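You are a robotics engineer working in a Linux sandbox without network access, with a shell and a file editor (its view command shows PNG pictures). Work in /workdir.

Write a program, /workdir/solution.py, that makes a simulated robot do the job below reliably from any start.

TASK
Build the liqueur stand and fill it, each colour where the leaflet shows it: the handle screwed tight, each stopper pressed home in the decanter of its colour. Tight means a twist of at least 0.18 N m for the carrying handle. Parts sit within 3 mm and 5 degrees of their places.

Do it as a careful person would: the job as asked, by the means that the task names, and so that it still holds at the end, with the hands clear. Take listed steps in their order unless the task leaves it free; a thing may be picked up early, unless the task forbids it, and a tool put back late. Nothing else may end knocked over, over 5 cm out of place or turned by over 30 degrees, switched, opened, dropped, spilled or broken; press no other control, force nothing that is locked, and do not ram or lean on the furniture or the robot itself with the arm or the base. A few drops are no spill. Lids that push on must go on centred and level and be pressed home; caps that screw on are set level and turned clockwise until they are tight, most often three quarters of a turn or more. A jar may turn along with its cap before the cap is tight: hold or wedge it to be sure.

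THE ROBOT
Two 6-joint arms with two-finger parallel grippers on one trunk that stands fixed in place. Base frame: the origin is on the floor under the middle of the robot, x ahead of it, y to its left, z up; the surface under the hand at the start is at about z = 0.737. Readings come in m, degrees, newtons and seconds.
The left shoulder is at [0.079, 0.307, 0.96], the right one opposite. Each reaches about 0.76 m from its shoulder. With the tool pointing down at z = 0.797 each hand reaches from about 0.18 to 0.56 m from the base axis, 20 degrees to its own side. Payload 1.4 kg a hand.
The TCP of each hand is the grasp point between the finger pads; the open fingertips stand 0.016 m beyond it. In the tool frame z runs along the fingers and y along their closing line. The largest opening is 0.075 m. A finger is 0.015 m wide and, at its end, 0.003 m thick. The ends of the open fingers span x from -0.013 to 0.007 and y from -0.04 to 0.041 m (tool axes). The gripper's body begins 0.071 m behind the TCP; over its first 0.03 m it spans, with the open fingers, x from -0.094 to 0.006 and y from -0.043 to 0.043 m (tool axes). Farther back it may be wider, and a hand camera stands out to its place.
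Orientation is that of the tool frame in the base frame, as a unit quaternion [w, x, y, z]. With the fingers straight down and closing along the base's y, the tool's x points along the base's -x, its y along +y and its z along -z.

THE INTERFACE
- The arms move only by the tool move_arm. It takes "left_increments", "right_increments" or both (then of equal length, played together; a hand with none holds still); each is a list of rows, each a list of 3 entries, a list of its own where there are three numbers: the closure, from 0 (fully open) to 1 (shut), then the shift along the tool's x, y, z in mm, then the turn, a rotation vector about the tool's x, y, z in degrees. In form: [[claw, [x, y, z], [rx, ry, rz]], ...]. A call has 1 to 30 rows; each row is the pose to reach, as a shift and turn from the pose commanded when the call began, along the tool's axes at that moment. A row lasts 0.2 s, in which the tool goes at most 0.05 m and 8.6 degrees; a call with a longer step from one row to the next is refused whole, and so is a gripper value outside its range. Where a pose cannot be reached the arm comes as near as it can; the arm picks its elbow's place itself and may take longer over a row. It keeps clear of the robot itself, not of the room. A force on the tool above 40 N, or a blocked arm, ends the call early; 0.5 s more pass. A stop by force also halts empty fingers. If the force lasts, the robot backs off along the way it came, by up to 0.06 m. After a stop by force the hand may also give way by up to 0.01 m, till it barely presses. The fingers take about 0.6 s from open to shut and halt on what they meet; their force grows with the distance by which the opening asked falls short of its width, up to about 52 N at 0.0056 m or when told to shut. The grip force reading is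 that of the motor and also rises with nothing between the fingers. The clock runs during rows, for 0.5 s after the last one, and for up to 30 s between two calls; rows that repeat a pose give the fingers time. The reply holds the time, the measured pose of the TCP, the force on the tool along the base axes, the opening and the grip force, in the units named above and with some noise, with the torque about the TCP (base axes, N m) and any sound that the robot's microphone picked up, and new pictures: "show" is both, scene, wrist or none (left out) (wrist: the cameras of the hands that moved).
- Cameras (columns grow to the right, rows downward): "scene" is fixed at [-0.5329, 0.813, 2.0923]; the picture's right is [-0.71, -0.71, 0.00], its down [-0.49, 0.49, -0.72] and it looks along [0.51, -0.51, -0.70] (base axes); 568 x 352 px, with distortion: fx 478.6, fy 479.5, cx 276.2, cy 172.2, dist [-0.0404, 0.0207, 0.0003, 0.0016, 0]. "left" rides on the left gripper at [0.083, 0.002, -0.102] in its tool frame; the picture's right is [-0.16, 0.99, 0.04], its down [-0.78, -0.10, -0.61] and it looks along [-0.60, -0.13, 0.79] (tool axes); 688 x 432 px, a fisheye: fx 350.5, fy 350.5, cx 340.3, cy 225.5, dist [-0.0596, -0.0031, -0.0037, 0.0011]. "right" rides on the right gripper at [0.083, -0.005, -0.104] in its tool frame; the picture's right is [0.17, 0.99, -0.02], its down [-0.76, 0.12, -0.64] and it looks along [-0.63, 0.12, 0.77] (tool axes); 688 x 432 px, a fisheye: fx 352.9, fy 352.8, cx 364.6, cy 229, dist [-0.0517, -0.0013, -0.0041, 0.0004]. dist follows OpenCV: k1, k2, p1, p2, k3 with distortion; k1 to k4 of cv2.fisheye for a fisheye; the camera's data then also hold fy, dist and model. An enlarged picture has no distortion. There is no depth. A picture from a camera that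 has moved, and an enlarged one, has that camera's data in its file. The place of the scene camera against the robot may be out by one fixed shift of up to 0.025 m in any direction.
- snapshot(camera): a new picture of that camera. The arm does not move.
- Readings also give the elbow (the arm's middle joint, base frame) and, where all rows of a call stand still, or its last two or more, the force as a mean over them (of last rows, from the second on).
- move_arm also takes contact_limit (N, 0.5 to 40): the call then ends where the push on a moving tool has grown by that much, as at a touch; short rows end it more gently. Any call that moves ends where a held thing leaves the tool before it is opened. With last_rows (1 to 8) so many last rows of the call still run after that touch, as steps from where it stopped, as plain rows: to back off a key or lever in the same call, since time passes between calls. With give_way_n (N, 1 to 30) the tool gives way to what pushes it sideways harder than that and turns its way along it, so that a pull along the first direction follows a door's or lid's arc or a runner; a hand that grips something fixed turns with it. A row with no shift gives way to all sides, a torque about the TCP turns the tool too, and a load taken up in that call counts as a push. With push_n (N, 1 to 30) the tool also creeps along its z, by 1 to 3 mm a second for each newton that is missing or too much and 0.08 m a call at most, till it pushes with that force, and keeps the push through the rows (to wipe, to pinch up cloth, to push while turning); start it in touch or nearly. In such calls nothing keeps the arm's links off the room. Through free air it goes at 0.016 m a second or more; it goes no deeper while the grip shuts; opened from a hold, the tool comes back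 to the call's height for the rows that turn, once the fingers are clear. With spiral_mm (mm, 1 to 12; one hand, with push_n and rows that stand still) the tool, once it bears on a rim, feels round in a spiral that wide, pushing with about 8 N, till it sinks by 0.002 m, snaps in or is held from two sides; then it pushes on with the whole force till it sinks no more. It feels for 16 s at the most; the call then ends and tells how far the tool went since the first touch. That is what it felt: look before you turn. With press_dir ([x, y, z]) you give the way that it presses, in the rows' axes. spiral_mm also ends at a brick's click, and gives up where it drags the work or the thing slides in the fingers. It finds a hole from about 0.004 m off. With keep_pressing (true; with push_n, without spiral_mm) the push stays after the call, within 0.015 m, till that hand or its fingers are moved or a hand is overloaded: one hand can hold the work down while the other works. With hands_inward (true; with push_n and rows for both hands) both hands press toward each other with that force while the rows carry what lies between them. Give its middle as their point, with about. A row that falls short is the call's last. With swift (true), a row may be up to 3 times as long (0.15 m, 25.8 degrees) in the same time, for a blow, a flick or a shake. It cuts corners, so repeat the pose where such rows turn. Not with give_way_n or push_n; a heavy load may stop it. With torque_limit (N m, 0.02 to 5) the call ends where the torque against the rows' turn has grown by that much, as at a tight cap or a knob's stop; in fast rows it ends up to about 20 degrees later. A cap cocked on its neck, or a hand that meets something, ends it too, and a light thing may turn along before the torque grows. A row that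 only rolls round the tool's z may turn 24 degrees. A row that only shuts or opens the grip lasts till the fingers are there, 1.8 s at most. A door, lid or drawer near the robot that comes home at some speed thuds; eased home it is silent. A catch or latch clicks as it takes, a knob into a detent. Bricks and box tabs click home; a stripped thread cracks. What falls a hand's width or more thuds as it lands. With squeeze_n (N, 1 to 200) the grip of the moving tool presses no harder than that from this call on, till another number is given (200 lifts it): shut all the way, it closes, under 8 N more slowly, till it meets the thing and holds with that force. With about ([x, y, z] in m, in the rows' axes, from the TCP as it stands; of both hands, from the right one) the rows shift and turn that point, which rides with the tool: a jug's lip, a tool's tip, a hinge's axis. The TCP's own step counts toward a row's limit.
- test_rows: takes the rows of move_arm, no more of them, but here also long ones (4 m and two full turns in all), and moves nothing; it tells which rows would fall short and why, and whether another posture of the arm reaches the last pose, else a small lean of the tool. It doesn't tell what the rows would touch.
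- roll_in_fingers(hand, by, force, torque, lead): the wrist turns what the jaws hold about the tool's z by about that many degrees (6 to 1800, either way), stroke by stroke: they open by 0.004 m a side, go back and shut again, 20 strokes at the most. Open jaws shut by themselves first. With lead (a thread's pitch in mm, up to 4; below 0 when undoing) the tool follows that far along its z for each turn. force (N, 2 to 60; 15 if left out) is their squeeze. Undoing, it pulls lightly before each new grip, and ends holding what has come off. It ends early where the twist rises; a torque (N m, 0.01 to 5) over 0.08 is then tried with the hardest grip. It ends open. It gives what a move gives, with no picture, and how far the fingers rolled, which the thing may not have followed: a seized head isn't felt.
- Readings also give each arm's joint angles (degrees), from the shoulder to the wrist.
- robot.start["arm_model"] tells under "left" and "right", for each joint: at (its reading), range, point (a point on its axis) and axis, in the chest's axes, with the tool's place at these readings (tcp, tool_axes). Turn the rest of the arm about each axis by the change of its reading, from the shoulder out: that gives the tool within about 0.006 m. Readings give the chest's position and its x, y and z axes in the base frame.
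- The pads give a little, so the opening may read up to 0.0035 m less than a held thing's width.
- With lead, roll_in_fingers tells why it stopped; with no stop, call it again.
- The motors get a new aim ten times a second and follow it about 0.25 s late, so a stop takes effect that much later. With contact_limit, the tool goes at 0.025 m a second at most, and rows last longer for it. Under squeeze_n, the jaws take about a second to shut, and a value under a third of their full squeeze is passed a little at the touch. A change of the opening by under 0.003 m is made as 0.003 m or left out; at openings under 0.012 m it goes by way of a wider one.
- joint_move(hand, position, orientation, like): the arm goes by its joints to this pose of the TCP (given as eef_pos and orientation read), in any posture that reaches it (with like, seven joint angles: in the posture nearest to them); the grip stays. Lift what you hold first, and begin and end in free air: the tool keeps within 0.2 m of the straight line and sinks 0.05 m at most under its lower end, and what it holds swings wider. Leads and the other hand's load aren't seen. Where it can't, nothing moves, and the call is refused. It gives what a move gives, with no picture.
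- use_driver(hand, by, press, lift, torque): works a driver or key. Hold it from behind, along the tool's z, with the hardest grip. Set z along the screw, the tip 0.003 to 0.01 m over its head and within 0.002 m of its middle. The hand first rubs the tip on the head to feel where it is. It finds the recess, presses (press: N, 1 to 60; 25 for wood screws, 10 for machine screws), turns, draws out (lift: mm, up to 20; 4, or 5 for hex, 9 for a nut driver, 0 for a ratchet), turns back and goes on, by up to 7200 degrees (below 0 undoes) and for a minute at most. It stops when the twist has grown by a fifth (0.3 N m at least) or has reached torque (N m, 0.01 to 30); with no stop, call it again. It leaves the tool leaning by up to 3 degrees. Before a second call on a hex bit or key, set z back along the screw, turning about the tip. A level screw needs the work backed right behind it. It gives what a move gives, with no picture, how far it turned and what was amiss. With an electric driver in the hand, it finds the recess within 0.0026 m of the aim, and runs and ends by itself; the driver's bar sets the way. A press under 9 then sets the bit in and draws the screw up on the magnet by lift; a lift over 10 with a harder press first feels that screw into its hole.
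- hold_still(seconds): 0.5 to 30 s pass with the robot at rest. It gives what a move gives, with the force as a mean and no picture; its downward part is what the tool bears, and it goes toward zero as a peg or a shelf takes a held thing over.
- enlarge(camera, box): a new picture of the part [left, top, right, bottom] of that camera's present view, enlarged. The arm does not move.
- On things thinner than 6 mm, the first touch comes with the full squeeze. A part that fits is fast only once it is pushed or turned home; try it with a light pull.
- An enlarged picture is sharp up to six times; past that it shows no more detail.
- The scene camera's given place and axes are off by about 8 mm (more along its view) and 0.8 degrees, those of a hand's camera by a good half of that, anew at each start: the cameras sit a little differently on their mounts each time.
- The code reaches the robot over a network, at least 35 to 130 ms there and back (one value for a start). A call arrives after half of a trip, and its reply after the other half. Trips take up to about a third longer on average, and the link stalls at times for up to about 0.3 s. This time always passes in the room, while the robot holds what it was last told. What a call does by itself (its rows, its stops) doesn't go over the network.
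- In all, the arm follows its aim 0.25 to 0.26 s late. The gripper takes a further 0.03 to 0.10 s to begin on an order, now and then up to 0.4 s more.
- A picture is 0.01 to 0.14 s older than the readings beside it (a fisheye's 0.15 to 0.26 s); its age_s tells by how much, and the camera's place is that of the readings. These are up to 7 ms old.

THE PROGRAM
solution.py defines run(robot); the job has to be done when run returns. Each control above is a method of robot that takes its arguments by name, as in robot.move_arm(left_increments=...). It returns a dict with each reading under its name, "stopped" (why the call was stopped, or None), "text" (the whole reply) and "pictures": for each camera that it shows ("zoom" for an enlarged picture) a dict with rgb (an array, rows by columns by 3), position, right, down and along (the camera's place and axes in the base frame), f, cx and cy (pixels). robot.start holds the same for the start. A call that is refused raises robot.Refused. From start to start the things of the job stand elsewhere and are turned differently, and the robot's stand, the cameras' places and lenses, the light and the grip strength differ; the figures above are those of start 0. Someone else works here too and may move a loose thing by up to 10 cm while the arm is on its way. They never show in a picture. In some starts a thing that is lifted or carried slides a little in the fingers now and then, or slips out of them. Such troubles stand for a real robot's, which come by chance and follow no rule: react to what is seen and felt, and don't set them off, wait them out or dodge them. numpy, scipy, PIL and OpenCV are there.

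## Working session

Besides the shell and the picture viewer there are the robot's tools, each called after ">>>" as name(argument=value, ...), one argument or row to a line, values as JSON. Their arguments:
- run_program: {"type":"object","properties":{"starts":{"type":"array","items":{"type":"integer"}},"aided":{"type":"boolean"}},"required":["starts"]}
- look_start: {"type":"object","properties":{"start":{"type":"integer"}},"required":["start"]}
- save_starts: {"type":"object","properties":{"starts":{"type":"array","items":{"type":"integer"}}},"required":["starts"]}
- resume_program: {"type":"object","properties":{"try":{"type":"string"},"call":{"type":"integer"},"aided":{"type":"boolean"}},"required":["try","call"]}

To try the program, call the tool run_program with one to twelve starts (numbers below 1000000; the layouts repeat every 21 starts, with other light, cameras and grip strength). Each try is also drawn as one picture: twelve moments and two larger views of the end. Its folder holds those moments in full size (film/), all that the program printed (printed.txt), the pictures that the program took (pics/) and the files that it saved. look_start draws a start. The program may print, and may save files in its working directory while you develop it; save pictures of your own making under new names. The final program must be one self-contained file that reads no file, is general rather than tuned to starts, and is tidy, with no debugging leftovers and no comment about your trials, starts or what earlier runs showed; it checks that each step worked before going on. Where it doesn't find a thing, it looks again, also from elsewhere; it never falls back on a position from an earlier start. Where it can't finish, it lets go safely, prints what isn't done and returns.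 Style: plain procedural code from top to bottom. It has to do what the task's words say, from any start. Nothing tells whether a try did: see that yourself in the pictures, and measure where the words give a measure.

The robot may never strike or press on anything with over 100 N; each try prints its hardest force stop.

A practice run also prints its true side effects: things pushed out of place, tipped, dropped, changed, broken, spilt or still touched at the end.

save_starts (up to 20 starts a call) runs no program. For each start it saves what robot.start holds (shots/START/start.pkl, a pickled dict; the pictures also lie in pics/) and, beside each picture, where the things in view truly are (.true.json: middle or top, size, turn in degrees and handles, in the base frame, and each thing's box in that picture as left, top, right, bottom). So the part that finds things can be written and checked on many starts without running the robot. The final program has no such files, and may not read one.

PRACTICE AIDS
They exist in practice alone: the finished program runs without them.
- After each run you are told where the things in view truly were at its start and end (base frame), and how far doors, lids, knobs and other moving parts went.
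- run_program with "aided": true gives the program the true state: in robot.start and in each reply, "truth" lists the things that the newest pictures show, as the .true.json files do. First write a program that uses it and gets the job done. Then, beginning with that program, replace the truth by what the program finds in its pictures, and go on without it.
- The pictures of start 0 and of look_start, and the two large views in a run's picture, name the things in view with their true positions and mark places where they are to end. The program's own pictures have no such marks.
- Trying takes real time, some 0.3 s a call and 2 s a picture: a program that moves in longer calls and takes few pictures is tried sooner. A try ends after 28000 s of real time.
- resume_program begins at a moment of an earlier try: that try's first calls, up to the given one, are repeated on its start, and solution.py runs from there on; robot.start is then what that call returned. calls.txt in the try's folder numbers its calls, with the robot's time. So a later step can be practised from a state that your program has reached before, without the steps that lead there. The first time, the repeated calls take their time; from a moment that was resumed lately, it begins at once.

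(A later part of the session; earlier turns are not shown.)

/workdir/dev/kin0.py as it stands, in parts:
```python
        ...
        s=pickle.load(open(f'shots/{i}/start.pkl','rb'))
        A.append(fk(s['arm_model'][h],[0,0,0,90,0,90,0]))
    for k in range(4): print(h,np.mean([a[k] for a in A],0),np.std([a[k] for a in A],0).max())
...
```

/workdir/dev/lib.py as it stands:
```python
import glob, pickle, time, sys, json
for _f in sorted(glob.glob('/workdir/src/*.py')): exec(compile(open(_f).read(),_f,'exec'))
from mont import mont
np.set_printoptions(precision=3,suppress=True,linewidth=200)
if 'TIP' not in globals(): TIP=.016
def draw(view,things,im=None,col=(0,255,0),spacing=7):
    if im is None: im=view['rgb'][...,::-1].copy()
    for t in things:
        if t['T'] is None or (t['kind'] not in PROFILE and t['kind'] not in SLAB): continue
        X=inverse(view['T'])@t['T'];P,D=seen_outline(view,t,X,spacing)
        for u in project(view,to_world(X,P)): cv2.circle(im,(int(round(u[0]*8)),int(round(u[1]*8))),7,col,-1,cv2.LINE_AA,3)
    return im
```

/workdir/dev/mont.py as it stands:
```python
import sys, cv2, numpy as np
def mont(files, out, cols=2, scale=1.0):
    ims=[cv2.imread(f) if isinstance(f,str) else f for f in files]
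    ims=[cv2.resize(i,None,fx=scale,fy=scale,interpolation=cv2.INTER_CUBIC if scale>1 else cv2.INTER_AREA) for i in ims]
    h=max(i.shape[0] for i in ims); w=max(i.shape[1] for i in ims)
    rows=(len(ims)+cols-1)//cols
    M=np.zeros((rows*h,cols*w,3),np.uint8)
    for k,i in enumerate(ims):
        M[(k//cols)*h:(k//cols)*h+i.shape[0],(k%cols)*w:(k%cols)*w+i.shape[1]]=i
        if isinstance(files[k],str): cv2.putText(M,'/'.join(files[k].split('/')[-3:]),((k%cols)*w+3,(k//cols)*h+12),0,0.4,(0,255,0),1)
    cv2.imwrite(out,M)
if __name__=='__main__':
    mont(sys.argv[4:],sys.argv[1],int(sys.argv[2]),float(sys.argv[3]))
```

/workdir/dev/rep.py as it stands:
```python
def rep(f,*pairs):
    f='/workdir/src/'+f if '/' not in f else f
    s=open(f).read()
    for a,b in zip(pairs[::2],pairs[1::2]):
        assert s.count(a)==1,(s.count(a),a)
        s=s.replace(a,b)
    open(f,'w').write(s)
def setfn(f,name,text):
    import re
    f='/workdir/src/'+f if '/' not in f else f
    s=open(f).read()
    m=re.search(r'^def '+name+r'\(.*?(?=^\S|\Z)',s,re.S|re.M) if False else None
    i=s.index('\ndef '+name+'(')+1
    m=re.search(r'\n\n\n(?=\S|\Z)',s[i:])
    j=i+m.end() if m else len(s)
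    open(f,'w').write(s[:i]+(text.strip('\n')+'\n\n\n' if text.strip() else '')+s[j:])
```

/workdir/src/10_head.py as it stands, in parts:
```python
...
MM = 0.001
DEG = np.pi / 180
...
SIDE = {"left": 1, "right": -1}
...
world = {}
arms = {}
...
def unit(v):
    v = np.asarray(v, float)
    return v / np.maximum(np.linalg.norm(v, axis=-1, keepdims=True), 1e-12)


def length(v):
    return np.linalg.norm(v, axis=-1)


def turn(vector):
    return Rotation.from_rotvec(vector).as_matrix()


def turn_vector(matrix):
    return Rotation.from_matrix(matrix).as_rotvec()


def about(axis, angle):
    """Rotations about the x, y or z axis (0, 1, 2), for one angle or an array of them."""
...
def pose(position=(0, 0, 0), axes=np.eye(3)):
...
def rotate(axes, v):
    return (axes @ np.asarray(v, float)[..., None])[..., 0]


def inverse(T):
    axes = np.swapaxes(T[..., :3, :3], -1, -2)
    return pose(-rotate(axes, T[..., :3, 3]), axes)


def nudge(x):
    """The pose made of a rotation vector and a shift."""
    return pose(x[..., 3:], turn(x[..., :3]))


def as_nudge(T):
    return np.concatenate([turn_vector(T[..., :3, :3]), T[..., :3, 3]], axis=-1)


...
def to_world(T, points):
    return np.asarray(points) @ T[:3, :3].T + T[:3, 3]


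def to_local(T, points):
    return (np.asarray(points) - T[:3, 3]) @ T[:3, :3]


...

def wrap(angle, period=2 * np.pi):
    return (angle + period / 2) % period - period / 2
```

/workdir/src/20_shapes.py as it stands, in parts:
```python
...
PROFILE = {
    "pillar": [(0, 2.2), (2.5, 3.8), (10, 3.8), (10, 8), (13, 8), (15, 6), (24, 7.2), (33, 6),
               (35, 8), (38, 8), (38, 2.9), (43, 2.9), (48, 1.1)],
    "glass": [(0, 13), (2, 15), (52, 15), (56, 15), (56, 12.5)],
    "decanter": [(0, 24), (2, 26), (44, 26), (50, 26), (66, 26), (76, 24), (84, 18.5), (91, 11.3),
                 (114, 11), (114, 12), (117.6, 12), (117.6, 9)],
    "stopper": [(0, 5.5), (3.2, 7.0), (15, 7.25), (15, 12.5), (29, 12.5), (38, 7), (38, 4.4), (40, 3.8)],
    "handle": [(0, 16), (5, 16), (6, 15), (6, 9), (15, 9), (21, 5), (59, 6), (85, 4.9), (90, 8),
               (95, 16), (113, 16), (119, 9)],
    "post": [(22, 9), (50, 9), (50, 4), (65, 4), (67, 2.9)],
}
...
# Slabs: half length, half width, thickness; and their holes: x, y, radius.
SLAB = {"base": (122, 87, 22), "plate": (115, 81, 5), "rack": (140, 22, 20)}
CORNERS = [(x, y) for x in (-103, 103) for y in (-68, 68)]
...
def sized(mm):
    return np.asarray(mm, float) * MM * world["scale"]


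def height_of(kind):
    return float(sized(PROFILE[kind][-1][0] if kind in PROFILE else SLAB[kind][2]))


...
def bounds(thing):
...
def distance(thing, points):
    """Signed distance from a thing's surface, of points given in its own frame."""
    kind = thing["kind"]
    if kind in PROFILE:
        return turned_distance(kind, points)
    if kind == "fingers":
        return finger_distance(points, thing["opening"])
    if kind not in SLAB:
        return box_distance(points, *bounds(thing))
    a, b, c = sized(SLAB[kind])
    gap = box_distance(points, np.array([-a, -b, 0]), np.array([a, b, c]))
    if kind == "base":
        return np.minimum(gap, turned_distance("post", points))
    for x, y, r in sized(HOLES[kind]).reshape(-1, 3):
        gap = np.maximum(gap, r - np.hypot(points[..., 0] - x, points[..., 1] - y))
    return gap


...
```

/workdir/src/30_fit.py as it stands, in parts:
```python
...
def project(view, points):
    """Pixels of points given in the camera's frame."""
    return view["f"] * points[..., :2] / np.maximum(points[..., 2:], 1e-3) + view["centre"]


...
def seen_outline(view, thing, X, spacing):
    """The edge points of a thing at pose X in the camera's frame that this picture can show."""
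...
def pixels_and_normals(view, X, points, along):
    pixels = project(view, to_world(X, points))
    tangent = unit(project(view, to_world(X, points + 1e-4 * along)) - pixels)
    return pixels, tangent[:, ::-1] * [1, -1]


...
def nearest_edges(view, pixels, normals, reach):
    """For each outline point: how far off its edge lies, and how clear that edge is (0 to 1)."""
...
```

View /workdir/v/b.png

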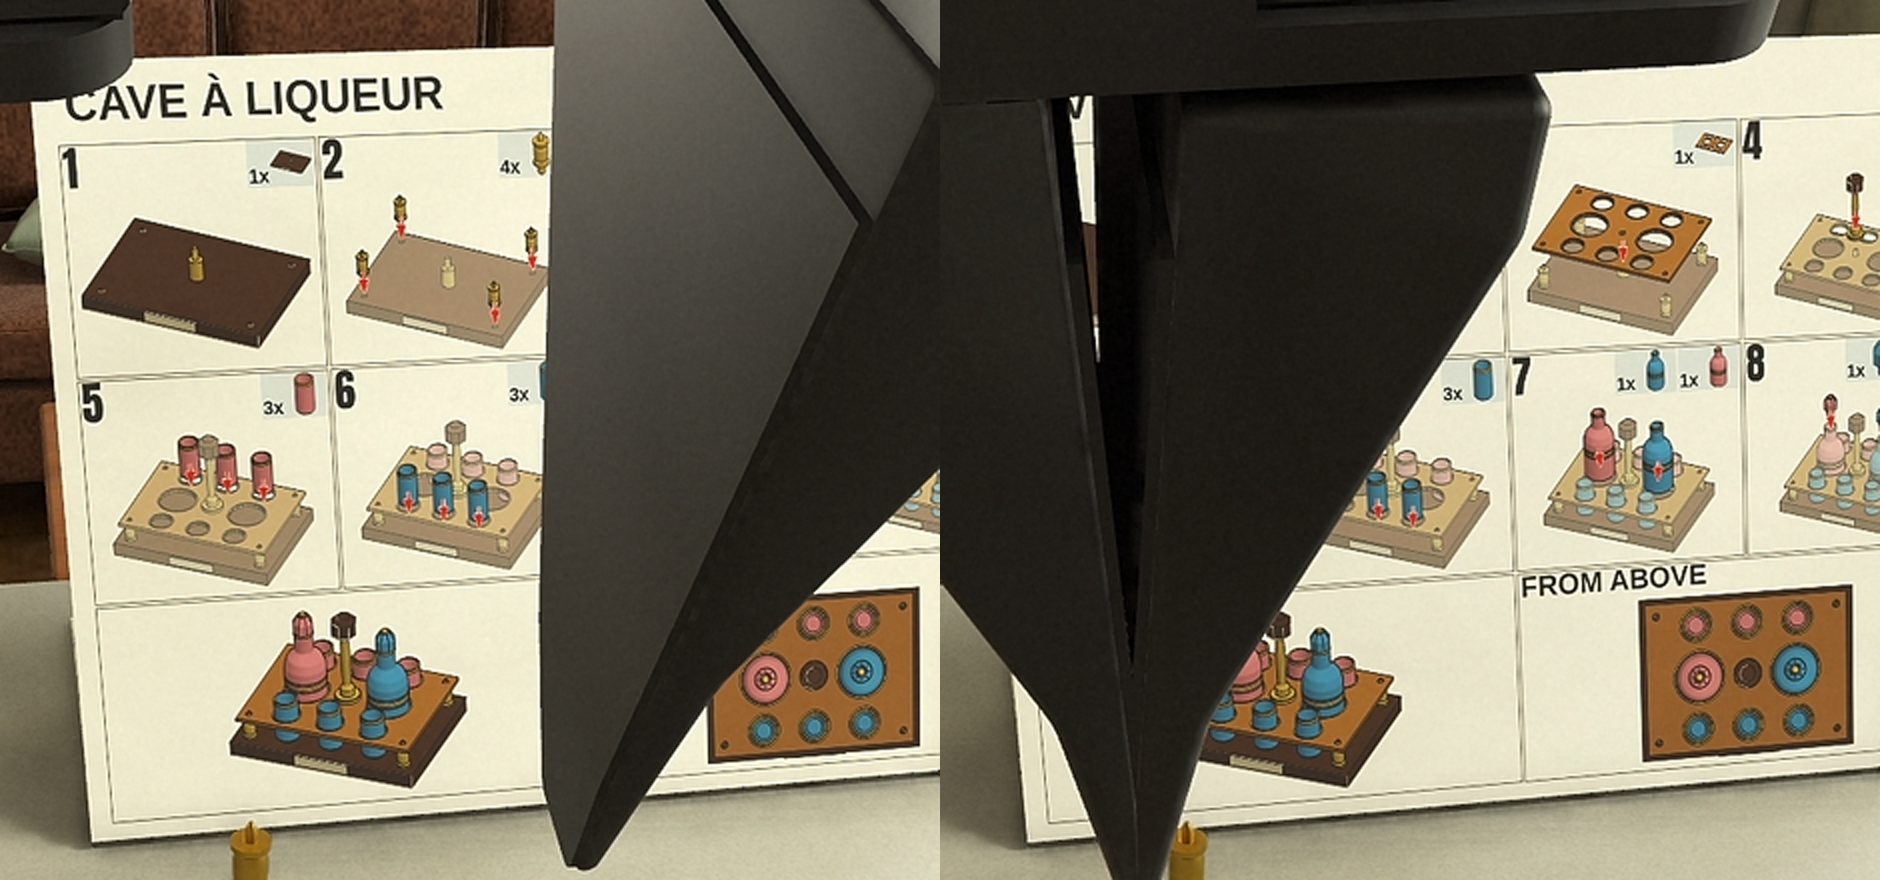

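```bash
cd /workdir; cat > src/15_arm.py <<'E'
# ---------------------------------------------------------------- kinematics of the arms
# Joints: shoulder yaw, shoulder pitch, elbow, wrist pitch, wrist yaw, roll.

LINKS = np.array([[0, 0, 0], [0.02, 0, 0], [0, 0, 0.264], [0.245, 0, 0.06], [0.074, 0, 0], [0, 0, 0]])
JOINT_AXES = (2, 1, 1, 1, 2, 0)
JOINT_RANGE = DEG * np.array([[-100, -50, -64, -87, -78, -117], [100, 110, 84, 87, 78, 117]])
LINK_WEIGHTS = [(0, (0, 0, 0)), (14, (0, 0, 0.13)), (10, (0.12, 0, 0.03)),
                (4.4, (0.04, 0, 0)), (4, (0.02, 0, 0)), (6, (0.08, 0, 0))]
FLANGE = pose((0.1663, 0, -0.044), about(1, np.pi / 2))
SHOULDER = {hand: pose((0.06, 0.3 * side, 0.96)) for hand, side in SIDE.items()}
TIP = 0.016
WIDEST = 0.075

# How an arm differs from its readings. Rows: the joints' zeros, their sag per N m, their play,
# the shoulder's pose and the camera's pose.
USUAL_ERRORS = np.array([[0] * 6, DEG * np.array([0, 0.03, 0.03, 0.3, 0.3, 0]),
                         DEG * np.array([0.1, 0, 0, 0.12, 0.12, 0.05]), [0] * 6, [0] * 6])
ERROR_SPREAD = np.array([DEG * np.array([1.2, 1.2, 1.2, 3, 2, 2]), DEG * np.array([0, 0.04, 0.05, 0.2, 0.2, 0]),
                         DEG * np.array([0.04, 0, 0, 0.05, 0.05, 0.05]),
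                         [0.005, 0.005, 0, 0.003, 0.003, 0.003], [0.008] * 3 + [0.005] * 3])


def link_frames(q):
    """The frames of the six links and of the tool, as seen from the shoulder."""
    frames = [np.eye(4)]
    for j in range(6):
        frames.append(frames[-1] @ pose(LINKS[j], about(JOINT_AXES[j], q[..., j])))
    return frames[1:] + [frames[-1] @ FLANGE]


def solve_joints(T):
    """Joint angles for tool poses as seen from the shoulder; out of reach, the elbow is straight."""
    wrist = T @ inverse(FLANGE)
    x, y, z = np.moveaxis(wrist[..., :3, 3], -1, 0)
    yaw = np.arctan2(y, x)
    axes = about(2, -yaw) @ wrist[..., :3, :3]
    pitch = np.arctan2(-axes[..., 2, 0], axes[..., 0, 0])
    out, up = np.hypot(x, y) - LINKS[1, 0] - LINKS[4, 0] * np.cos(pitch), z + LINKS[4, 0] * np.sin(pitch)
    upper, fore = length(LINKS[2:4])
    bend = np.arccos(np.clip((out ** 2 + up ** 2 - upper ** 2 - fore ** 2) / (2 * upper * fore), -1, 1))
    shoulder = np.arctan2(out, up) - np.arctan2(fore * np.sin(bend), upper + fore * np.cos(bend))
    elbow = bend - np.arctan2(LINKS[3, 0], LINKS[3, 2])
    return np.stack([yaw, shoulder, elbow, pitch - shoulder - elbow, np.arcsin(np.clip(axes[..., 1, 0], -1, 1)),
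                     np.arctan2(-axes[..., 1, 2], axes[..., 1, 1])], axis=-1)


def leeway(q):
    """The angle left before the first joint reaches the end of its range."""
    return np.minimum(q - JOINT_RANGE[0], JOINT_RANGE[1] - q).min(-1)


def sag(errors, q, drift):
    """How far the links hang from their motors; unloaded joints trail their last motion."""
    frames = link_frames(q)
    load, moment, weight = np.zeros(q.shape), 0, 0
    for j in range(5, 0, -1):
        origin, axis = frames[j][..., :3, 3], frames[j][..., :3, JOINT_AXES[j]]
        moment = moment + LINK_WEIGHTS[j][0] * (origin + rotate(frames[j][..., :3, :3], LINK_WEIGHTS[j][1]))
        weight += LINK_WEIGHTS[j][0]
        lever = moment - weight * origin
        load[..., j] = lever[..., 0] * axis[..., 1] - lever[..., 1] * axis[..., 0]
    loaded = np.tanh(load / 0.1)
    return errors[..., 1, :] * load + errors[..., 2, :] * (loaded - drift * (1 - np.abs(loaded)))


def true_frames(hand, errors, q, drift=0.0):
    q = q + errors[..., 0, :]
    root = SHOULDER[hand] @ nudge(errors[..., 3, :])
    return [root @ frame for frame in link_frames(q + sag(errors, q, drift))]


def tool_at(hand, q):
    return true_frames(hand, arms[hand]["errors"], q)[-1]


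def tool_pose(hand):
    arm = arms[hand]
    return true_frames(hand, arm["errors"], arm["q"], arm["drift"])[-1]


def camera_mount(hand):
    return arms[hand]["mount"] @ nudge(arms[hand]["errors"][4])


def joints_for(hand, T, drift=0.0):
    """The joint readings at which the tool truly has pose T."""
    errors = arms[hand]["errors"]
    q = solve_joints(inverse(SHOULDER[hand] @ nudge(errors[3])) @ T)
    return q - sag(errors, q, drift) - errors[0]


E
cd dev; python3 - <<'E'
from rep import *
rep('10_head.py','''    return Rotation.from_rotvec(vector).as_matrix()
''','''    vector = np.array(vector, float)
    return Rotation.from_rotvec(vector.reshape(-1, 3)).as_matrix().reshape(vector.shape + (3,))
''','''    return Rotation.from_matrix(matrix).as_rotvec()
''','''    return Rotation.from_matrix(np.array(matrix).reshape(-1, 3, 3)).as_rotvec().reshape(matrix.shape[:-1])
''')
import pickle
st=pickle.load(open('/workdir/shots/0/start.pkl','rb'))
for j in st['arm_model']['left']['joints'] if 'joints' in st['arm_model']['left'] else st['arm_model']['left'].items(): print(j)
E
cat a1.py | head -40; cat a6.py | head -30; head -12 ../runs/004_start0/printed.txt
```

```text
('at', [-20.51, 5.91, 0.0, 103.29, 70.73, 90.52, -20.33])
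('range', [[-148.0, 173.0], [-88.0, 118.0], [0.0, 0.0], [2.0, 175.0], [-88.0, 88.0], [2.0, 178.0], [-118.0, 118.0]])
('point', [[0.06, 0.3, -0.0409], [0.0787, 0.307, 0.0], [0.0787, 0.307, 0.0], [0.1042, 0.3165, 0.2626], [0.3394, 0.4045, 0.2386], [0.3765, 0.4184, 0.1647], [0.3394, 0.4049, 0.1293]])
('axis', [[0.0, 0.0, -1.0], [-0.3504, 0.9366, 0.0], [0.0, 0.0, 0.0], [-0.3504, 0.9366, 0.0], [-0.3504, 0.9366, 0.0], [0.9366, 0.3504, 0.0011], [0.0022, -0.009, 1.0]])
('slides', [False, False, False, False, False, False, False])
('tcp', [0.2951, 0.4059, -0.0016])
('tool_axes', [[-1.0, -0.0032, 0.0021], [-0.0031, 1.0, 0.009], [-0.0022, 0.009, -1.0]])
from k import *
import sys, itertools
from scipy.optimize import least_squares
from scipy import ndimage as ni
def rays(c,U,T):
    d=np.c_[(U[:,0]-c['cx'])/c['f'],(U[:,1]-c['cy'])/c['f'],np.ones(len(U))]@T[:3,:3].T
    return d/np.linalg.norm(d,axis=1)[:,None]
def onplane(c,U,T,z):
    d=rays(c,U,T);return T[:3,3]+d*((z-T[2,3])/d[:,2])[:,None]
def rectify(c,T,B,half,res):
    g=np.arange(-half,half,res);X,Y=np.meshgrid(g,g)
    P=np.c_[X.ravel(),Y.ravel(),0*X.ravel()]@B[:3,:3].T+B[:3,3]
    U=proj(c,P,T).astype(np.float32).reshape(len(g),len(g),2)
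    return cv2.remap(c['rgb'],U[...,0],U[...,1],cv2.INTER_LINEAR),U
def edges(c,T,P,D,k):
    U=proj(c,P,T);t=proj(c,P+D*1e-4,T)-U;t/=np.linalg.norm(t,axis=1)[:,None];n=np.c_[t[:,1],-t[:,0]]
    s=np.arange(-k-1,k+1.01,.5)
    G=U[:,None]+n[:,None]*s[None,:,None]
    im=cv2.GaussianBlur(c['rgb'].astype(np.float32),(0,0),.7)
    V=sum(cv2.remap(im,(G[...,0]+o*t[:,:1]).astype(np.float32),(G[...,1]+o*t[:,1:]).astype(np.float32),cv2.INTER_CUBIC,borderMode=cv2.BORDER_REPLICATE) for o in(-.7,.7))/2
    g=np.linalg.norm(V[:,2:]-V[:,:-2],axis=2);s=s[1:-1]
    j=(g*np.exp(-.5*(s/k)**2))[:,1:-1].argmax(1)+1;i=np.arange(len(U))
    a,b,d=g[i,j-1],g[i,j],g[i,j+1]
    off=s[j]+.25*(a-d)/np.minimum(a-2*b+d,-1e-6)
    ok=(b>=a)&(b>=d)&(b>6)&(U>3).all(1)&(U<684).all(1)
    return U+n*off[:,None],n,ok
def model(dim):
    a,b,hx,hy,hr=dim[:5];P=[];D=[]
    t=np.linspace(-.97,.97,30)
    for s in(1,-1):
        P+=[np.c_[t*a,0*t+s*b,0*t],np.c_[0*t+s*a,t*b,0*t]];D+=[np.tile([1,0,0],(30,1)),np.tile([0,1,0],(30,1))]
    w=np.arange(20)*np.pi/10
    for i in(1,-1):
        for j in(1,-1):
            P.append(np.c_[i*hx+hr*np.cos(w),j*hy+hr*np.sin(w),0*w]);D.append(np.c_[-np.sin(w),np.cos(w),0*w])
    return np.vstack(P),np.vstack(D)
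if __name__=='__main__':
  for run in sys.argv[1:]:
    st,data=pickle.load(open(run+'/data.pkl','rb'))
    base=[t for t in st['truth'] if 'base' in t['name']][0];sc=base['size'][0]/.244
from k import *
from mont import mont
st,data=pickle.load(open('runs/005_start5/data.pkl','rb'))
D=[d for d in data if 'Tc' in d]
s=.2322/.244
def rect(d,O,ex,ez,xr,zr,res,step):
    a=np.arange(*xr,res);z=np.arange(*zr,res)[::-1];A,Z=np.meshgrid(a,z)
    P=O+(A.reshape(-1,1)*ex+Z.reshape(-1,1)*ez)*s*.001
    U=proj(d['z'],P,d['Tc']).astype(np.float32).reshape(*A.shape,2)
    im=cv2.remap(d['z']['rgb'],U[...,0],U[...,1],cv2.INTER_CUBIC)[...,::-1].copy()
    for v in np.arange(-200,200,step):
        x=int(round((v-a[0])/res));y=int(round((z[0]-v)/res))
        cv2.putText(im,str(v),(x-8,12),0,.33,(0,0,255));cv2.putText(im,str(v),(0,y+4),0,.33,(0,0,255))
        for w in np.arange(-200,200,step): cv2.circle(im,(x,int(round((z[0]-w)/res))),1,(0,255,0),-1)
    return im
ims=[]
for i,xr,zr,res,step in [(0,(-15,15),(-8,55),.09,5),(4,(-15,15),(10,73),.09,5),(9,(-20,20),(-10,70),.115,5),(12,(-35,35),(-10,130),.2,10)]:
    d=D[i];O=np.array([*d['t']['centre'][:2],.743]);v=d['Tc'][:3,3]-O;ex=np.cross([0,0,1],v);ex/=np.linalg.norm(ex)
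    ims.append(rect(d,O,ex,np.array([0,0,1.]),xr,zr,res,step))
for i,L,xr,zr,res,step in [(6,38,(-15,15),(-10,50),.086,5),(15,118.5,(-30,30),(-10,130),.2,10)]:
    d=D[i];a=np.radians(d['t']['yaw']);ez=np.array([np.cos(a),np.sin(a),0]);
    if i==15: ez=np.cross(ez,[0,0,1])
    else: ez=np.cross(ez,[0,0,1])
    ims.append(rect(d,np.array(d['t']['centre'])-ez*L*s/2000,np.cross(ez,[0,0,1]),ez,xr,zr,res,step))
mont(ims,'v/a.png',6)
d=D[2];a=np.radians(d['t']['yaw']);ex=np.array([np.cos(a),np.sin(a),0])
cv2.imwrite('v/b.png',rect(d,np.array([*d['t']['centre'][:2],.768]),ex,np.cross([0,0,1],ex),(-130,130),(-100,100),.28,20))
_,dd=pickle.load(open('runs/004_start5/data.pkl','rb'))
print(np.array([[d['z']['f'],np.degrees(np.arctan(d['z']['cy']/d['z']['f']))] for d in dd]).round().T)
scene 0.6648826599121094
left 12.7 [-34.   6. -12.  67.  -2.  50.] [ 0.08  0.15 -0.37  0.15 -0.02 -0.06] [0.5 0.1 0.9] [-2.2, 1.3, -3.3] [-0.02, 0.01, 0.02] 2.81 1.22 0.66
left 16.4 [-51.   8.   3.  69.  11.  91.] [-0.06 -0.07  0.07 -0.08 -0.12 -0.18] [-0.9 -0.5 -0.2] [1.5, -2.8, 1.0] [-0.04, 0.01, 0.01] 1.64 0.94 0.62
left 18.7 [-54.  28.  -6.  36.  16.  80.] [-0.08  0.05  0.1   0.15  0.1   0.08] [-0.6  0.6 -1.2] [-2.2, 3.3, -0.9] [-0.02, 0.05, 0.0] 1.04 0.87 0.62
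left 20.6 [-58.  36. -25.  66.  20.  60.] [-0.02 -0.54  0.97 -0.76  0.    0.44] [-0.4  0.5 -0.6] [-1.4, 3.8, -1.8] [-0.03, -0.01, 0.01] 0.85 0.82 0.72
left 22.9 [-52.  38. -36.  75.  13.  36.] [ 0.03  0.28 -0.36  0.2   0.03  0.17] [ 0.5 -0.3 -0. ] [-2.5, 3.2, -2.3] [0.03, 0.0, -0.03] 1.1 0.84 0.76
left 25.6 [-48.  33. -44.  85.  27.   9.] [-0.09  0.16  0.13 -0.09 -0.24  0.47] [ 0.  -1.1 -1.8] [0.5, -0.8, -2.4] [-0.03, 0.02, -0.04] 1.26 0.99 0.71
left 28.6 [-45.  44. -54.  85.  -9. -12.] [-0.15  0.9  -2.12  1.22  0.22  0.33] [ 0.1 -0.5  1.5] [-3.6, 3.9, -2.6] [0.01, -0.04, -0.03] 1.33 0.85 0.73
left 30.1 [-43.  51. -51.  74. -12.   1.] [-0.16 -0.3   0.63  0.04  0.35 -0.1 ] [-1.4  1.1 -0.1] [-0.1, 0.0, 1.5] [0.04, 0.01, 0.0] 0.71 0.71 0.63
left 32.2 [-55.  55. -56.  78.  15. -16.] [-0.18  0.68 -1.46  0.81 -0.02  0.09] [-0.8 -1.5  0.7] [-3.1, 5.0, -1.0] [-0.04, 0.0, -0.02] 0.97 0.89 0.64
left 37.5 [-59.  22. -44.  82.  19.  85.] [-0.04  0.38 -0.53  0.17 -0.09 -0.23] [ 0.1 -1.4 -0.5] [2.5, -2.4, 2.7] [-0.01, -0.05, 0.0] 2.45 0.84 0.63
left 40.4 [-76.  64. -53.  71.  53.  71.] [-0.11 -0.63  1.43 -0.62 -0.16 -0.27] [-1.6  1.  -1.7] [0.6, -0.5, 0.8] [0.02, 0.02, -0.02] 1.39 0.69 0.71
```

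```bash
cd /workdir; cat > src/32_calibrate.py <<'E'
# ---------------------------------------------------------------- learning the arms' errors

def note_sighting(view, thing, found):
    """Keep where a picture showed the base or the plate, with the weight that it deserves."""
    X = found["X"] @ found["centre"]
    back = inverse(X)
    carry = np.block([[back[:3, :3], np.zeros((3, 3))], [np.cross(back[:3, 3], back[:3, :3].T).T, back[:3, :3]]])
    shake = carry * np.repeat([0.05 * DEG, 0.25 * MM], 3)
    doubt = np.linalg.inv(found["info"] + np.eye(6)) + shake @ shake.T
    world["sightings"].append({"hand": view["hand"], "q": view["q"], "drift": view["drift"], "thing": thing, "X": X,
                               "scale": world["scale"], "weight": np.linalg.inv(np.linalg.cholesky(doubt))})


def adjust_arms():
    """Find the arms' errors, the set's size and the poses that explain all sightings best."""
    sightings = world["sightings"]
    things = {s["thing"]["kind"]: s["thing"] for s in sightings}
    size = USUAL_ERRORS.size

    def unpack(x):
        errors = {hand: USUAL_ERRORS + x[:, i * size:(i + 1) * size].reshape(-1, 5, 6) * ERROR_SPREAD
                  for i, hand in enumerate(SIDE)}
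        scale = 1 + 0.05 * x[:, -1]
        places = x[:, 2 * size:-1].reshape(len(x), -1, 4) * 0.1
        return errors, scale, {kind: pose(t["T"][:3, 3] + places[:, i, :3], about(2, yaw_of(t["T"]) + places[:, i, 3]))
                               for i, (kind, t) in enumerate(things.items())}

    def misses(x):
        errors, scale, poses = unpack(x)
        out = []
        for s in sightings:
            hand = s["hand"]
            camera = true_frames(hand, errors[hand], s["q"], s["drift"])[-1] @ arms[hand]["mount"] @ nudge(errors[hand][:, 4])
            centre = pose(np.mean(bounds(s["thing"]), axis=0) * scale[:, None] / world["scale"])
            seen = pose(s["X"][:3, 3] * scale[:, None] / s["scale"], s["X"][:3, :3])
            out.append(as_nudge(inverse(camera @ seen) @ poses[s["thing"]["kind"]] @ centre) @ s["weight"].T)
        for hand, arm in arms.items():
            if "fingers" in arm:
                miss = as_nudge(arm["mount"] @ nudge(errors[hand][:, 4]) @ arm["fingers"])
                out.append(miss / np.repeat([0.5 * DEG, 0.4 * MM], 3))
        return np.stack(out, axis=1)

    x = np.concatenate([((arms[hand]["errors"] - USUAL_ERRORS) / np.maximum(ERROR_SPREAD, 1e-9)).ravel() for hand in SIDE]
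                       + [np.zeros(4 * len(things)), [(world["scale"] - 1) / 0.05]])
    for tolerance in (1e4, 1e4, 20, 6, 4, 4):
        values = misses(x + 1e-5 * np.eye(len(x) + 1, len(x), -1))
        trust = (1 + (length(values[0]) / tolerance) ** 2)[:, None] ** -0.5
        J = ((values[1:] - values[0]) * trust / 1e-5).reshape(len(x), -1)
        x = x - np.linalg.solve(J @ J.T + np.eye(len(x)), J @ (values[0] * trust).ravel() + x)
    errors, scale, poses = unpack(x[None])
    for hand in SIDE:
        arms[hand]["errors"] = errors[hand][0]
    for kind, thing in things.items():
        thing["T"] = poses[kind][0]
    world["scale"], world["table"] = float(scale[0]), float(poses["base"][0, 2, 3])
    return length(values[0])[:len(sightings)]


E
cd dev; python3 - <<'E'
from rep import *
rep('10_head.py','''def wrap(''','''def yaw_of(T):
    return np.arctan2(T[..., 1, 0], T[..., 0, 0])


def wrap(''')
rep('20_shapes.py','''    "pillar": [(0, 2.2), (2.5, 3.8), (10, 3.8), (10, 8), (13, 8), (15, 6), (24, 7.2), (33, 6),
               (35, 8), (38, 8), (38, 2.9), (43, 2.9), (48, 1.1)],
    "glass": [(0, 13), (2, 15), (52, 15), (56, 15), (56, 12.5)],
    "decanter": [(0, 24), (2, 26), (44, 26), (50, 26), (66, 26), (76, 24), (84, 18.5), (91, 11.3),
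                 (114, 11), (114, 12), (117.6, 12), (117.6, 9)],
    "stopper": [(0, 5.5), (3.2, 7.0), (15, 7.25), (15, 12.5), (29, 12.5), (38, 7), (38, 4.4), (40, 3.8)],
    "handle": [(0, 16), (5, 16), (6, 15), (6, 9), (15, 9), (21, 5), (59, 6), (85, 4.9), (90, 8),
               (95, 16), (113, 16), (119, 9)],
    "post": [(22, 9), (50, 9), (50, 4), (65, 4), (67, 2.9)],''','''    "pillar": [(0, 2.2), (2.5, 3.8), (11.5, 3.8), (11.5, 8), (14.5, 8), (16, 6.4), (24.5, 7.3), (34.4, 6.7),
               (36, 8), (39, 8), (39, 2.85), (44, 2.85), (48, 0.9)],
    "glass": [(0, 13), (2.6, 15), (52, 15), (56, 15), (56, 12.8)],
    "decanter": [(0, 24), (2.2, 26), (44.5, 26), (49.5, 26), (66.4, 26), (76, 24), (84, 18.7), (91, 11.6),
                 (114, 11.3), (114, 12), (117.5, 12), (117.5, 8.9)],
    "stopper": [(0, 5.5), (2.8, 6.85), (15, 7.3), (15, 12.5), (29, 12.5), (38, 7), (38, 4.9), (40, 3.9)],
    "handle": [(0, 16), (5, 16), (5.7, 15.7), (5.7, 8.8), (15.4, 8.8), (21, 5), (59, 5.9), (85, 4.9), (90.3, 8),
               (95, 16), (113, 16), (119, 9)],
    "post": [(22, 9), (50, 9), (50, 4), (65.5, 4), (67, 2.95)],''')
E
cat > b1.py <<'E'
from lib import *
def read_pose(r,h):
    q=list(r[h+'_orientation']);return pose(r[h+'_eef_pos'],Rotation.from_quat(q[1:]+q[:1]).as_matrix())
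def campose(c): return pose(c['position'],turn(turn_vector(np.c_[c['right'],c['down'],c['along']])))
for run in sys.argv[1:]:
    st,B,out=pickle.load(open(run+'/fit.pkl','rb'))
    _,data=pickle.load(open(run+'/data.pkl','rb'))
    tb=[t for t in st['truth'] if 'base' in t['name']][0]
    world.update(scale=tb['size'][0]/.244,things=[],sightings=[])
    for h in SIDE: arms[h]={'errors':USUAL_ERRORS.copy(),'mount':inverse(read_pose(st,h))@campose(st['pictures'][h])}
    base={'kind':'base','T':B@pose((0,0,-height_of('base')))}
    ms=[];keep=[]
    for o in out:
        z=o['z'];h=o['h']
        q=solve_joints(inverse(SHOULDER[h])@campose(z)@inverse(arms[h]['mount']))
        view=dict(rgb=z['rgb'],f=z['f'],centre=np.array([z['cx'],z['cy']]),T=B@o['Tb'],cache={},fingers=[],hand=h,q=q,drift=np.sign(o['q']-data[o['n']-1]['q']))
        view['fingers']=[dict(kind='fingers',opening=.075,T=view['T']@inverse(arms[h]['mount']))]
        f=fit(view,base,[3,3,3,10,10,10]);ms.append(f['match'])
        note_sighting(view,base,f);view['cache']={};keep.append(view)
    t=time.time();m=adjust_arms();print(time.time()-t)
    print(run,np.round(ms,2),m.round(1),world['scale']*244,world['table'],base['T'][:3,3],tb)
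    for h in SIDE:
        e=arms[h]['errors'];print(h);print(np.degrees(e[:3]));print(np.c_[np.degrees(e[3:,:3]),e[3:,3:]*1000])
    pickle.dump((world,arms,keep,base),open(run+'/cal.pkl','wb'))
E
python3 b1.py ../runs/004_start{0,5,13}
```

```text
Traceback (most recent call last):
  File "/workdir/dev/b1.py", line 18, in <module>
    f=fit(view,base,[3,3,3,10,10,10]);ms.append(f['match'])
  File "/workdir/src/30_fit.py", line 129, in fit
    points, along = seen_outline(view, thing, X, 7)
                    ~~~~~~~~~~~~^^^^^^^^^^^^^^^^^^^
  File "/workdir/src/30_fit.py", line 45, in seen_outline
    keep[keep] = unhidden(view, placed[keep], thing)
                 ~~~~~~~~^^^^^^^^^^^^^^^^^^^^^^^^^^^
  File "/workdir/src/30_fit.py", line 34, in unhidden
    free[free] = ~hides(thing, local[:3, 3], to_world(local, points[free]), margin)
                  ~~~~~^^^^^^^^^^^^^^^^^^^^^^^^^^^^^^^^^^^^^^^^^^^^^^^^^^^^^^^^^^^^
  File "/workdir/src/20_shapes.py", line 116, in hides
    low, high = bounds(thing) + [[-abs(margin)], [abs(margin)]]
                ~~~~~~^^^^^^^
  File "/workdir/src/20_shapes.py", line 62, in bounds
    return np.asarray(thing["box"], float)
                      ~~~~~^^^^^^^
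KeyError: 'box'
```

```bash
cd /workdir/dev; python3 - <<'E'
from rep import *
rep('20_shapes.py','''    return np.asarray(thing["box"], float)''','''    if kind == "fingers":
        return np.array([[-0.097, -0.066, -0.09], [0.007, 0.066, TIP]])
    return np.asarray(thing["box"], float)''')
E
python3 b1.py ../runs/004_start{0,5,13}
```

```text
0.15865755081176758
../runs/004_start0 [0.88 0.87 0.83 0.81 0.84 0.83 0.8  0.81 0.79 0.8  0.84 0.86 0.83 0.84 0.84 0.86 0.84 0.85 0.87 0.85 0.86 0.83 0.86 0.89 0.85 0.87 0.86 0.81 0.86 0.83 0.83 0.82 0.8  0.8  0.85 0.84 0.85 0.86 0.87
 0.84 0.85 0.83 0.83 0.83 0.82 0.82 0.85 0.89 0.91 0.89 0.88 0.89 0.89 0.85 0.88 0.86 0.81 0.84 0.86 0.82 0.86 0.87 0.86 0.86 0.88 0.89 0.91] [3.4 2.4 1.1 0.9 2.4 1.7 0.9 2.6 2.3 1.9 1.1 1.7 0.6 3.1 1.5 2.2 4.  2.  1.8 9.3 3.5 0.8 1.1 1.7 2.1 3.9 1.3 4.1 1.2 1.1 3.  1.4 0.8 2.7 2.  1.5 1.5 1.8 1.4 1.9 1.9 2.3 2.8 1.8 3.2 2.  4.8 2.3 2.2
 1.4 2.9 5.9 1.2 2.9 3.4 1.2 2.1 3.2 2.7 1.3 2.1 4.6 1.8 3.2 1.3 3.1 2.2] 242.73243276770566 0.7388899571259498 [ 0.46  -0.046  0.739] {'name': 'liqueur stand base', 'centre': [0.467, -0.036, 0.771], 'size': [0.243, 0.173, 0.067], 'yaw': -89.0, 'tilt': 0, 'foot_top_z': [0.737, 0.804]}
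left
[[-0.68   0.29   0.283 -0.744 -1.454  0.876]
 [ 0.     0.035  0.051  0.224  0.235  0.   ]
 [ 0.079  0.     0.     0.122  0.152  0.014]]
[[ 0.116 -1.026  0.    -0.928 -1.046  1.204]
 [ 0.048 -0.54  -0.234 -4.768 -2.481  7.176]]
right
[[-0.798  0.354 -0.385  3.606 -1.32  -2.646]
 [ 0.     0.034  0.018  0.327  0.251  0.   ]
 [ 0.122  0.     0.     0.098  0.138  0.03 ]]
[[-0.079 -0.595  0.     0.935  1.055 -1.209]
 [-0.076  0.154 -0.042 -0.404 -2.021  0.843]]
0.10561561584472656
../runs/004_start5 [0.89 0.86 0.91 0.92 0.88 0.87 0.86 0.84 0.86 0.88 0.89 0.9  0.85 0.9  0.86 0.86 0.86 0.86 0.86 0.83 0.9  0.88 0.9  0.89 0.91 0.88 0.92 0.84 0.9  0.83 0.88 0.88 0.83 0.84 0.85 0.87 0.87 0.85 0.88
 0.81 0.81 0.84 0.89 0.87] [ 1.5  1.4  1.2  1.6  0.7  1.7 11.   1.9  1.1  1.   2.   2.   3.5  1.3  2.1  1.4  2.5  2.6  2.2  3.3  1.4  2.1  2.5  2.1  2.1  1.7  2.1  2.6  4.7  4.   3.6  2.1  2.3  2.1  2.6  3.   3.2  1.7  3.2
  1.9  1.3  2.4  1.8  1.4] 232.10048010219413 0.7455458692178331 [0.529 0.106 0.746] {'name': 'liqueur stand base', 'centre': [0.545, 0.107, 0.775], 'size': [0.232, 0.166, 0.064], 'yaw': -91.0, 'tilt': 0, 'foot_top_z': [0.743, 0.807]}
left
[[ 0.563 -0.091  0.266  3.575 -1.782  0.704]
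 [ 0.     0.038  0.037  0.288  0.479  0.   ]
 [ 0.126  0.     0.     0.118  0.111  0.018]]
[[ 0.098 -0.491  0.     0.634  0.47   0.398]
 [ 0.041  0.139  0.181 -1.131 -1.039 10.911]]
right
[[ 0.472  0.096 -0.119  4.322 -1.338 -0.486]
 [ 0.     0.045  0.003  0.316  0.331  0.   ]
 [ 0.061  0.     0.     0.106  0.064  0.054]]
[[ 0.325 -0.458  0.    -0.619 -0.469 -0.403]
 [ 0.287  0.035 -0.044  1.687  0.214  0.131]]
0.13705849647521973
../runs/004_start13 [0.92 0.87 0.85 0.84 0.75 0.87 0.87 0.9  0.87 0.87 0.9  0.88 0.9  0.89 0.84 0.88 0.86 0.91 0.87 0.88 0.87 0.85 0.87 0.83 0.88 0.83 0.86 0.83 0.83 0.88 0.84 0.8  0.82 0.82 0.88 0.84 0.8  0.85 0.73
 0.87 0.84 0.83 0.83 0.84 0.79 0.82 0.81 0.84 0.85 0.83 0.84 0.86 0.85 0.83 0.81 0.83 0.82 0.83] [1.8 1.4 2.  2.  2.6 1.9 2.6 1.1 1.4 1.6 1.8 0.9 3.7 1.5 3.8 1.9 1.6 1.8 1.7 2.3 1.  2.3 2.5 3.5 0.9 2.1 1.4 4.8 2.6 0.9 1.6 3.2 1.9 1.8 5.2 2.  3.  2.6 3.1 1.2 1.2 1.8 3.4 5.  2.7 3.3 2.  2.1 4.
 1.6 2.6 1.5 0.9 1.4 2.6 4.5 2.3 1.5] 263.3105438803892 0.7452790967783601 [ 0.451 -0.049  0.745] {'name': 'liqueur stand base', 'centre': [0.459, -0.052, 0.779], 'size': [0.264, 0.188, 0.072], 'yaw': -87.0, 'tilt': 0, 'foot_top_z': [0.743, 0.815]}
left
[[ 1.     0.5   -0.532  4.007 -0.995  0.952]
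 [ 0.     0.034  0.032  0.247  0.37   0.   ]
 [ 0.092  0.     0.     0.13   0.085  0.015]]
[[ 0.004 -0.721  0.     0.874 -0.526 -1.767]
 [ 0.217 -0.009  0.094 -1.153 -0.333  4.117]]
right
[[ 0.436  0.576  0.146  0.866  0.448 -3.543]
 [ 0.     0.02   0.029  0.313  0.472  0.   ]
 [ 0.111  0.     0.     0.064  0.092  0.03 ]]
[[-0.263 -1.03   0.    -0.867  0.524  1.761]
 [-0.514 -0.277 -0.467  2.589 -2.01  -4.222]]
```

```bash
cd /workdir/dev; cat > b2.py <<'E'
from lib import *
from scipy.optimize import least_squares
# pixel level BA: hole centres + edges + post, to test geometry and mount models
for run in sys.argv[1:]:
    w,a,views,base=pickle.load(open(run+'/cal.pkl','rb'));world.update(w);arms.update(a)
    obs=[]
    for v in views:
        f=fit(v,dict(base,T=v['T']@[s for s in world['sightings'] if s['q'] is v['q']][0]['X']@pose((0,0,-height_of('post')/2))),[3,3,3,10,10,10])
        X=f['X'];P,D=seen_outline(v,base,X,7);U,N=pixels_and_normals(v,X,P,D);off,cl=nearest_edges(v,U,N,2)
        k=(cl>.6)&(abs(off)<1.5);P,U,N,off=P[k],U[k],N[k],off[k];p=P/sized(1);eye=inverse(X)[:3,3]/sized(1)
        B=np.zeros((len(p),3,10))
        ex=abs(abs(p[:,0])-122)<.01;ey=abs(abs(p[:,1])-87)<.01;post=np.hypot(p[:,0],p[:,1])<20;hole=~(ex|ey|post)
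        sg=np.sign(p)
        B[ex,0,0]=sg[ex,0];B[ey,1,1]=sg[ey,1];B[hole,1,2]=sg[hole,1]
        B[hole,:2,3]=unit(p[hole,:2]-sg[hole,:2]*[103,68]);B[hole,2,4]=1
        near=(ex&(eye[0]*sg[:,0]>122))|(ey&(eye[1]*sg[:,1]>87));B[near,2,5]=1
        B[post&(p[:,2]>60),2,6]=1;B[post&(abs(p[:,2]-50)<.1),2,7]=1;B[post&(p[:,2]<23),2,8]=1;B[post,:2,9]=unit(p[post,:2])
        obs.append((v,p,B,U+N*off[:,None],N));v['cache']={}
    for name,ms,ts in(('own',1,0),('common',0,1),('none',0,0),('both',.5,1)):
        SP=ERROR_SPREAD.copy();SP[3]*=ms
        def un(x): return {h:USUAL_ERRORS+x[i*30:i*30+30].reshape(5,6)*SP for i,h in enumerate(SIDE)}
        def res(x):
            E=un(x);T=pose(base['T'][:3,3]+x[60:63]*.05,turn([x[63]*.02*ts,x[64]*.02*ts,x[65]*.1])@base['T'][:3,:3]);s=world['scale']*(1+.05*x[66])*MM
            C={h:iter(true_frames(h,E[h],np.array([o[0]['q'] for o in obs if o[0]['hand']==h]),np.array([o[0]['drift'] for o in obs if o[0]['hand']==h]))[-1]@arms[h]['mount']@nudge(E[h][4])) for h in SIDE}
            out=[]
            for v,p,B,U,N in obs:
                Y=to_world(inverse(next(C[v['hand']]))@T,(p+B@x[67:77])*s)
                out.append((((project(v,Y)-U)*N).sum(1),Y))
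            return out
        x=np.zeros(77);W=[]
        for (r,Y),(v,p,B,U,N) in zip(res(x),obs):
            sl=np.c_[N,-(N*Y[:,:2]).sum(1)/Y[:,2]]*v['f']/Y[:,2:];J=np.c_[np.cross(Y,sl)*.06*DEG,sl*.25*MM]
            W.append(np.linalg.inv(np.linalg.cholesky(J@J.T+np.eye(len(r))*.6**2)))
        F=lambda x:np.concatenate([w@r for w,(r,_) in zip(W,res(x))]+[x])
        r=least_squares(F,x,max_nfev=6);x=r.x;E=un(x)
        print(run[-8:],name,round(r.cost),'tilt',np.degrees(x[63:65]*.02*ts).round(2),'geo',x[67:].round(2),*[np.r_[np.degrees(E[h][3,:2]),E[h][3,3:]*1e3].round(2) for h in SIDE],x[60:63]*.05+base['T'][:3,3],world['scale']*(1+.05*x[66])*244)
E
python3 b2.py ../runs/004_start{0,5,13}
```

```text
4_start0 own 2640 tilt [ 0. -0.] geo [-0.25 -0.31 -0.06 -0.04  0.11 -0.5  -0.57 -0.75  0.6  -0.08] [ 0.03 -1.05 -0.94 -0.69  1.66] [ 0.04 -0.6   0.94  0.7  -1.67] [ 0.459 -0.046  0.74 ] 243.04036008421772
4_start0 common 2675 tilt [-0.14  0.88] geo [-0.26 -0.31 -0.06 -0.04  0.1  -0.53 -0.58 -0.76  0.59 -0.08] [0. 0. 0. 0. 0.] [0. 0. 0. 0. 0.] [ 0.456 -0.047  0.733] 243.17237653337497
4_start0 none 3139 tilt [-0.  0.] geo [-0.26 -0.41 -0.14 -0.05  0.12 -0.5  -0.55 -0.74  0.62 -0.08] [0. 0. 0. 0. 0.] [0. 0. 0. 0. 0.] [ 0.462 -0.046  0.736] 243.78710266044249
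4_start0 both 2634 tilt [-0.1   0.84] geo [-0.25 -0.31 -0.06 -0.04  0.11 -0.51 -0.57 -0.76  0.6  -0.08] [-0.06 -0.21 -0.27 -0.67  1.13] [-0.04  0.2   0.28  0.67 -1.12] [ 0.456 -0.047  0.734] 243.03814748581675
4_start5 own 1522 tilt [0. 0.] geo [-0.33 -0.19  0.01  0.09 -0.   -0.29 -0.64 -0.7   0.11 -0.07] [ 0.09 -0.55  0.53  0.64  0.7 ] [ 0.41 -0.57 -0.53 -0.64 -0.7 ] [0.529 0.105 0.747] 232.44557695831497
4_start5 common 1551 tilt [-0.17  0.47] geo [-0.31 -0.16  0.03  0.09  0.02 -0.22 -0.6  -0.66  0.14 -0.07] [0. 0. 0. 0. 0.] [0. 0. 0. 0. 0.] [0.527 0.105 0.743] 232.12789802451138
4_start5 none 1700 tilt [ 0. -0.] geo [-0.29 -0.2  -0.03  0.09  0.07 -0.12 -0.53 -0.59  0.2  -0.08] [0. 0. 0. 0. 0.] [0. 0. 0. 0. 0.] [0.53  0.106 0.746] 232.3154295162984
4_start5 both 1519 tilt [-0.23  0.57] geo [-0.33 -0.19  0.02  0.09 -0.   -0.29 -0.64 -0.7   0.11 -0.07] [-0.14  0.    0.15  0.64 -0.44] [ 0.18 -0.01 -0.15 -0.64  0.44] [0.527 0.105 0.742] 232.4423414177605
_start13 own 2487 tilt [ 0. -0.] geo [-0.12 -0.25 -0.06  0.01  0.16 -0.18 -0.54 -0.65  0.58 -0.08] [-0.14 -0.77  0.84 -0.09 -2.11] [-0.13 -1.06 -0.84  0.1   2.1 ] [ 0.45  -0.049  0.746] 263.9388328971853
_start13 common 2489 tilt [0.2  0.97] geo [-0.12 -0.24 -0.06  0.01  0.16 -0.17 -0.53 -0.65  0.58 -0.08] [0. 0. 0. 0. 0.] [0. 0. 0. 0. 0.] [ 0.447 -0.048  0.739] 263.97510023017486
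_start13 none 3046 tilt [0. 0.] geo [-0.1  -0.33 -0.13  0.01  0.2  -0.07 -0.51 -0.63  0.61 -0.08] [0. 0. 0. 0. 0.] [0. 0. 0. 0. 0.] [ 0.453 -0.049  0.743] 264.6694325494982
_start13 both 2477 tilt [0.19 0.95] geo [-0.12 -0.25 -0.06  0.01  0.16 -0.18 -0.54 -0.66  0.58 -0.08] [ 0.04  0.11  0.25 -0.06 -1.06] [ 0.06 -0.12 -0.24  0.06  1.07] [ 0.447 -0.048  0.739] 263.95515012592995
```

```bash
cd /workdir/dev; python3 - <<'E'
from rep import *
rep('15_arm.py','''0.12, 0.12, 0.05]), [0] * 6, [0] * 6])''','''0.12, 0.12, 0.03]), [0, -0.012, 0, 0, 0, 0], [0] * 6])''','[0.005, 0.005, 0, 0.003, 0.003, 0.003], [0.008] * 3 + [0.005] * 3]','[0.004, 0.006, 0, 0.0015, 0.0015, 0.002], [0.006] * 3 + [0.004, 0.003, 0.006]]','0.05, 0.05, 0.05]','0.05, 0.05, 0.03]')
rep('20_shapes.py','"post": [(22, 9), (50, 9), (50, 4), (65.5, 4), (67, 2.95)]','"post": [(22.3, 9), (49.6, 9), (49.6, 4), (65.2, 4), (66.8, 2.9)]','(122, 87, 22)','(121.8, 86.8, 22.3)')
E
python3 b1.py ../runs/004_start5 | tail -12; cat > b3.py <<'E'
from lib import *
w,a,views,base=pickle.load(open('../runs/004_start5/cal.pkl','rb'));world.update(w);arms.update(a)
st,data=pickle.load(open('../runs/005_start5/data.pkl','rb'))
ims=[]
for i in (26,28,29,30,32,33):
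    d=data[i];z=d['z'];h=d['h'];v=dict(f=z['f'],centre=np.array([z['cx'],z['cy']]));o=d['r'][h+'_gripper_width'];print(o,z['f'])
    res=.16;ys=np.arange(-55,55,res);zs=np.arange(24,-56,-res);Y,Z=np.meshgrid(ys,zs)
    U=project(v,to_local(camera_mount(h),np.stack([0*Y+7,Y,Z],-1)*MM)).astype(np.float32)
    im=(255*(cv2.remap(z['rgb'],U,None,cv2.INTER_CUBIC)[...,::-1]/255)**.6).astype(np.uint8).copy()
    for y in range(-50,51,10):
        for zz in range(-50,21,10): cv2.circle(im,(int((y+55)/res),int((24-zz)/res)),2 if y==0 or zz==0 else 1,(0,255,0),-1)
    for s in(1,-1):
        for zz in list(range(-50,16,5))+[16]: cv2.circle(im,(int((s*o*500+55)/res),int((24-zz)/res)),1,(0,0,255),-1)
    ims.append(im)
mont(ims,'../v/a.png',3)
E
python3 b3.py
```

```text
left
[[ 0.639 -0.045  0.269  3.642 -1.78   0.736]
 [ 0.     0.037  0.034  0.238  0.49   0.   ]
 [ 0.128  0.     0.     0.124  0.11   0.02 ]]
[[ 0.05  -0.606  0.     0.205  0.769  0.34 ]
 [ 0.031  0.147  0.161 -1.163 -0.826 10.645]]
right
[[ 0.563  0.265 -0.22   4.343 -1.295 -0.496]
 [ 0.     0.037  0.012  0.277  0.278  0.   ]
 [ 0.063  0.     0.     0.102  0.067  0.047]]
[[ 0.426 -0.533  0.    -0.201 -0.769 -0.343]
 [ 0.268  0.002 -0.059  1.88   0.276 -0.14 ]]
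0.075 676.3
0.0231 676.3
0.0 676.3
0.075 716.9
0.0231 716.9
0.0 716.9
```

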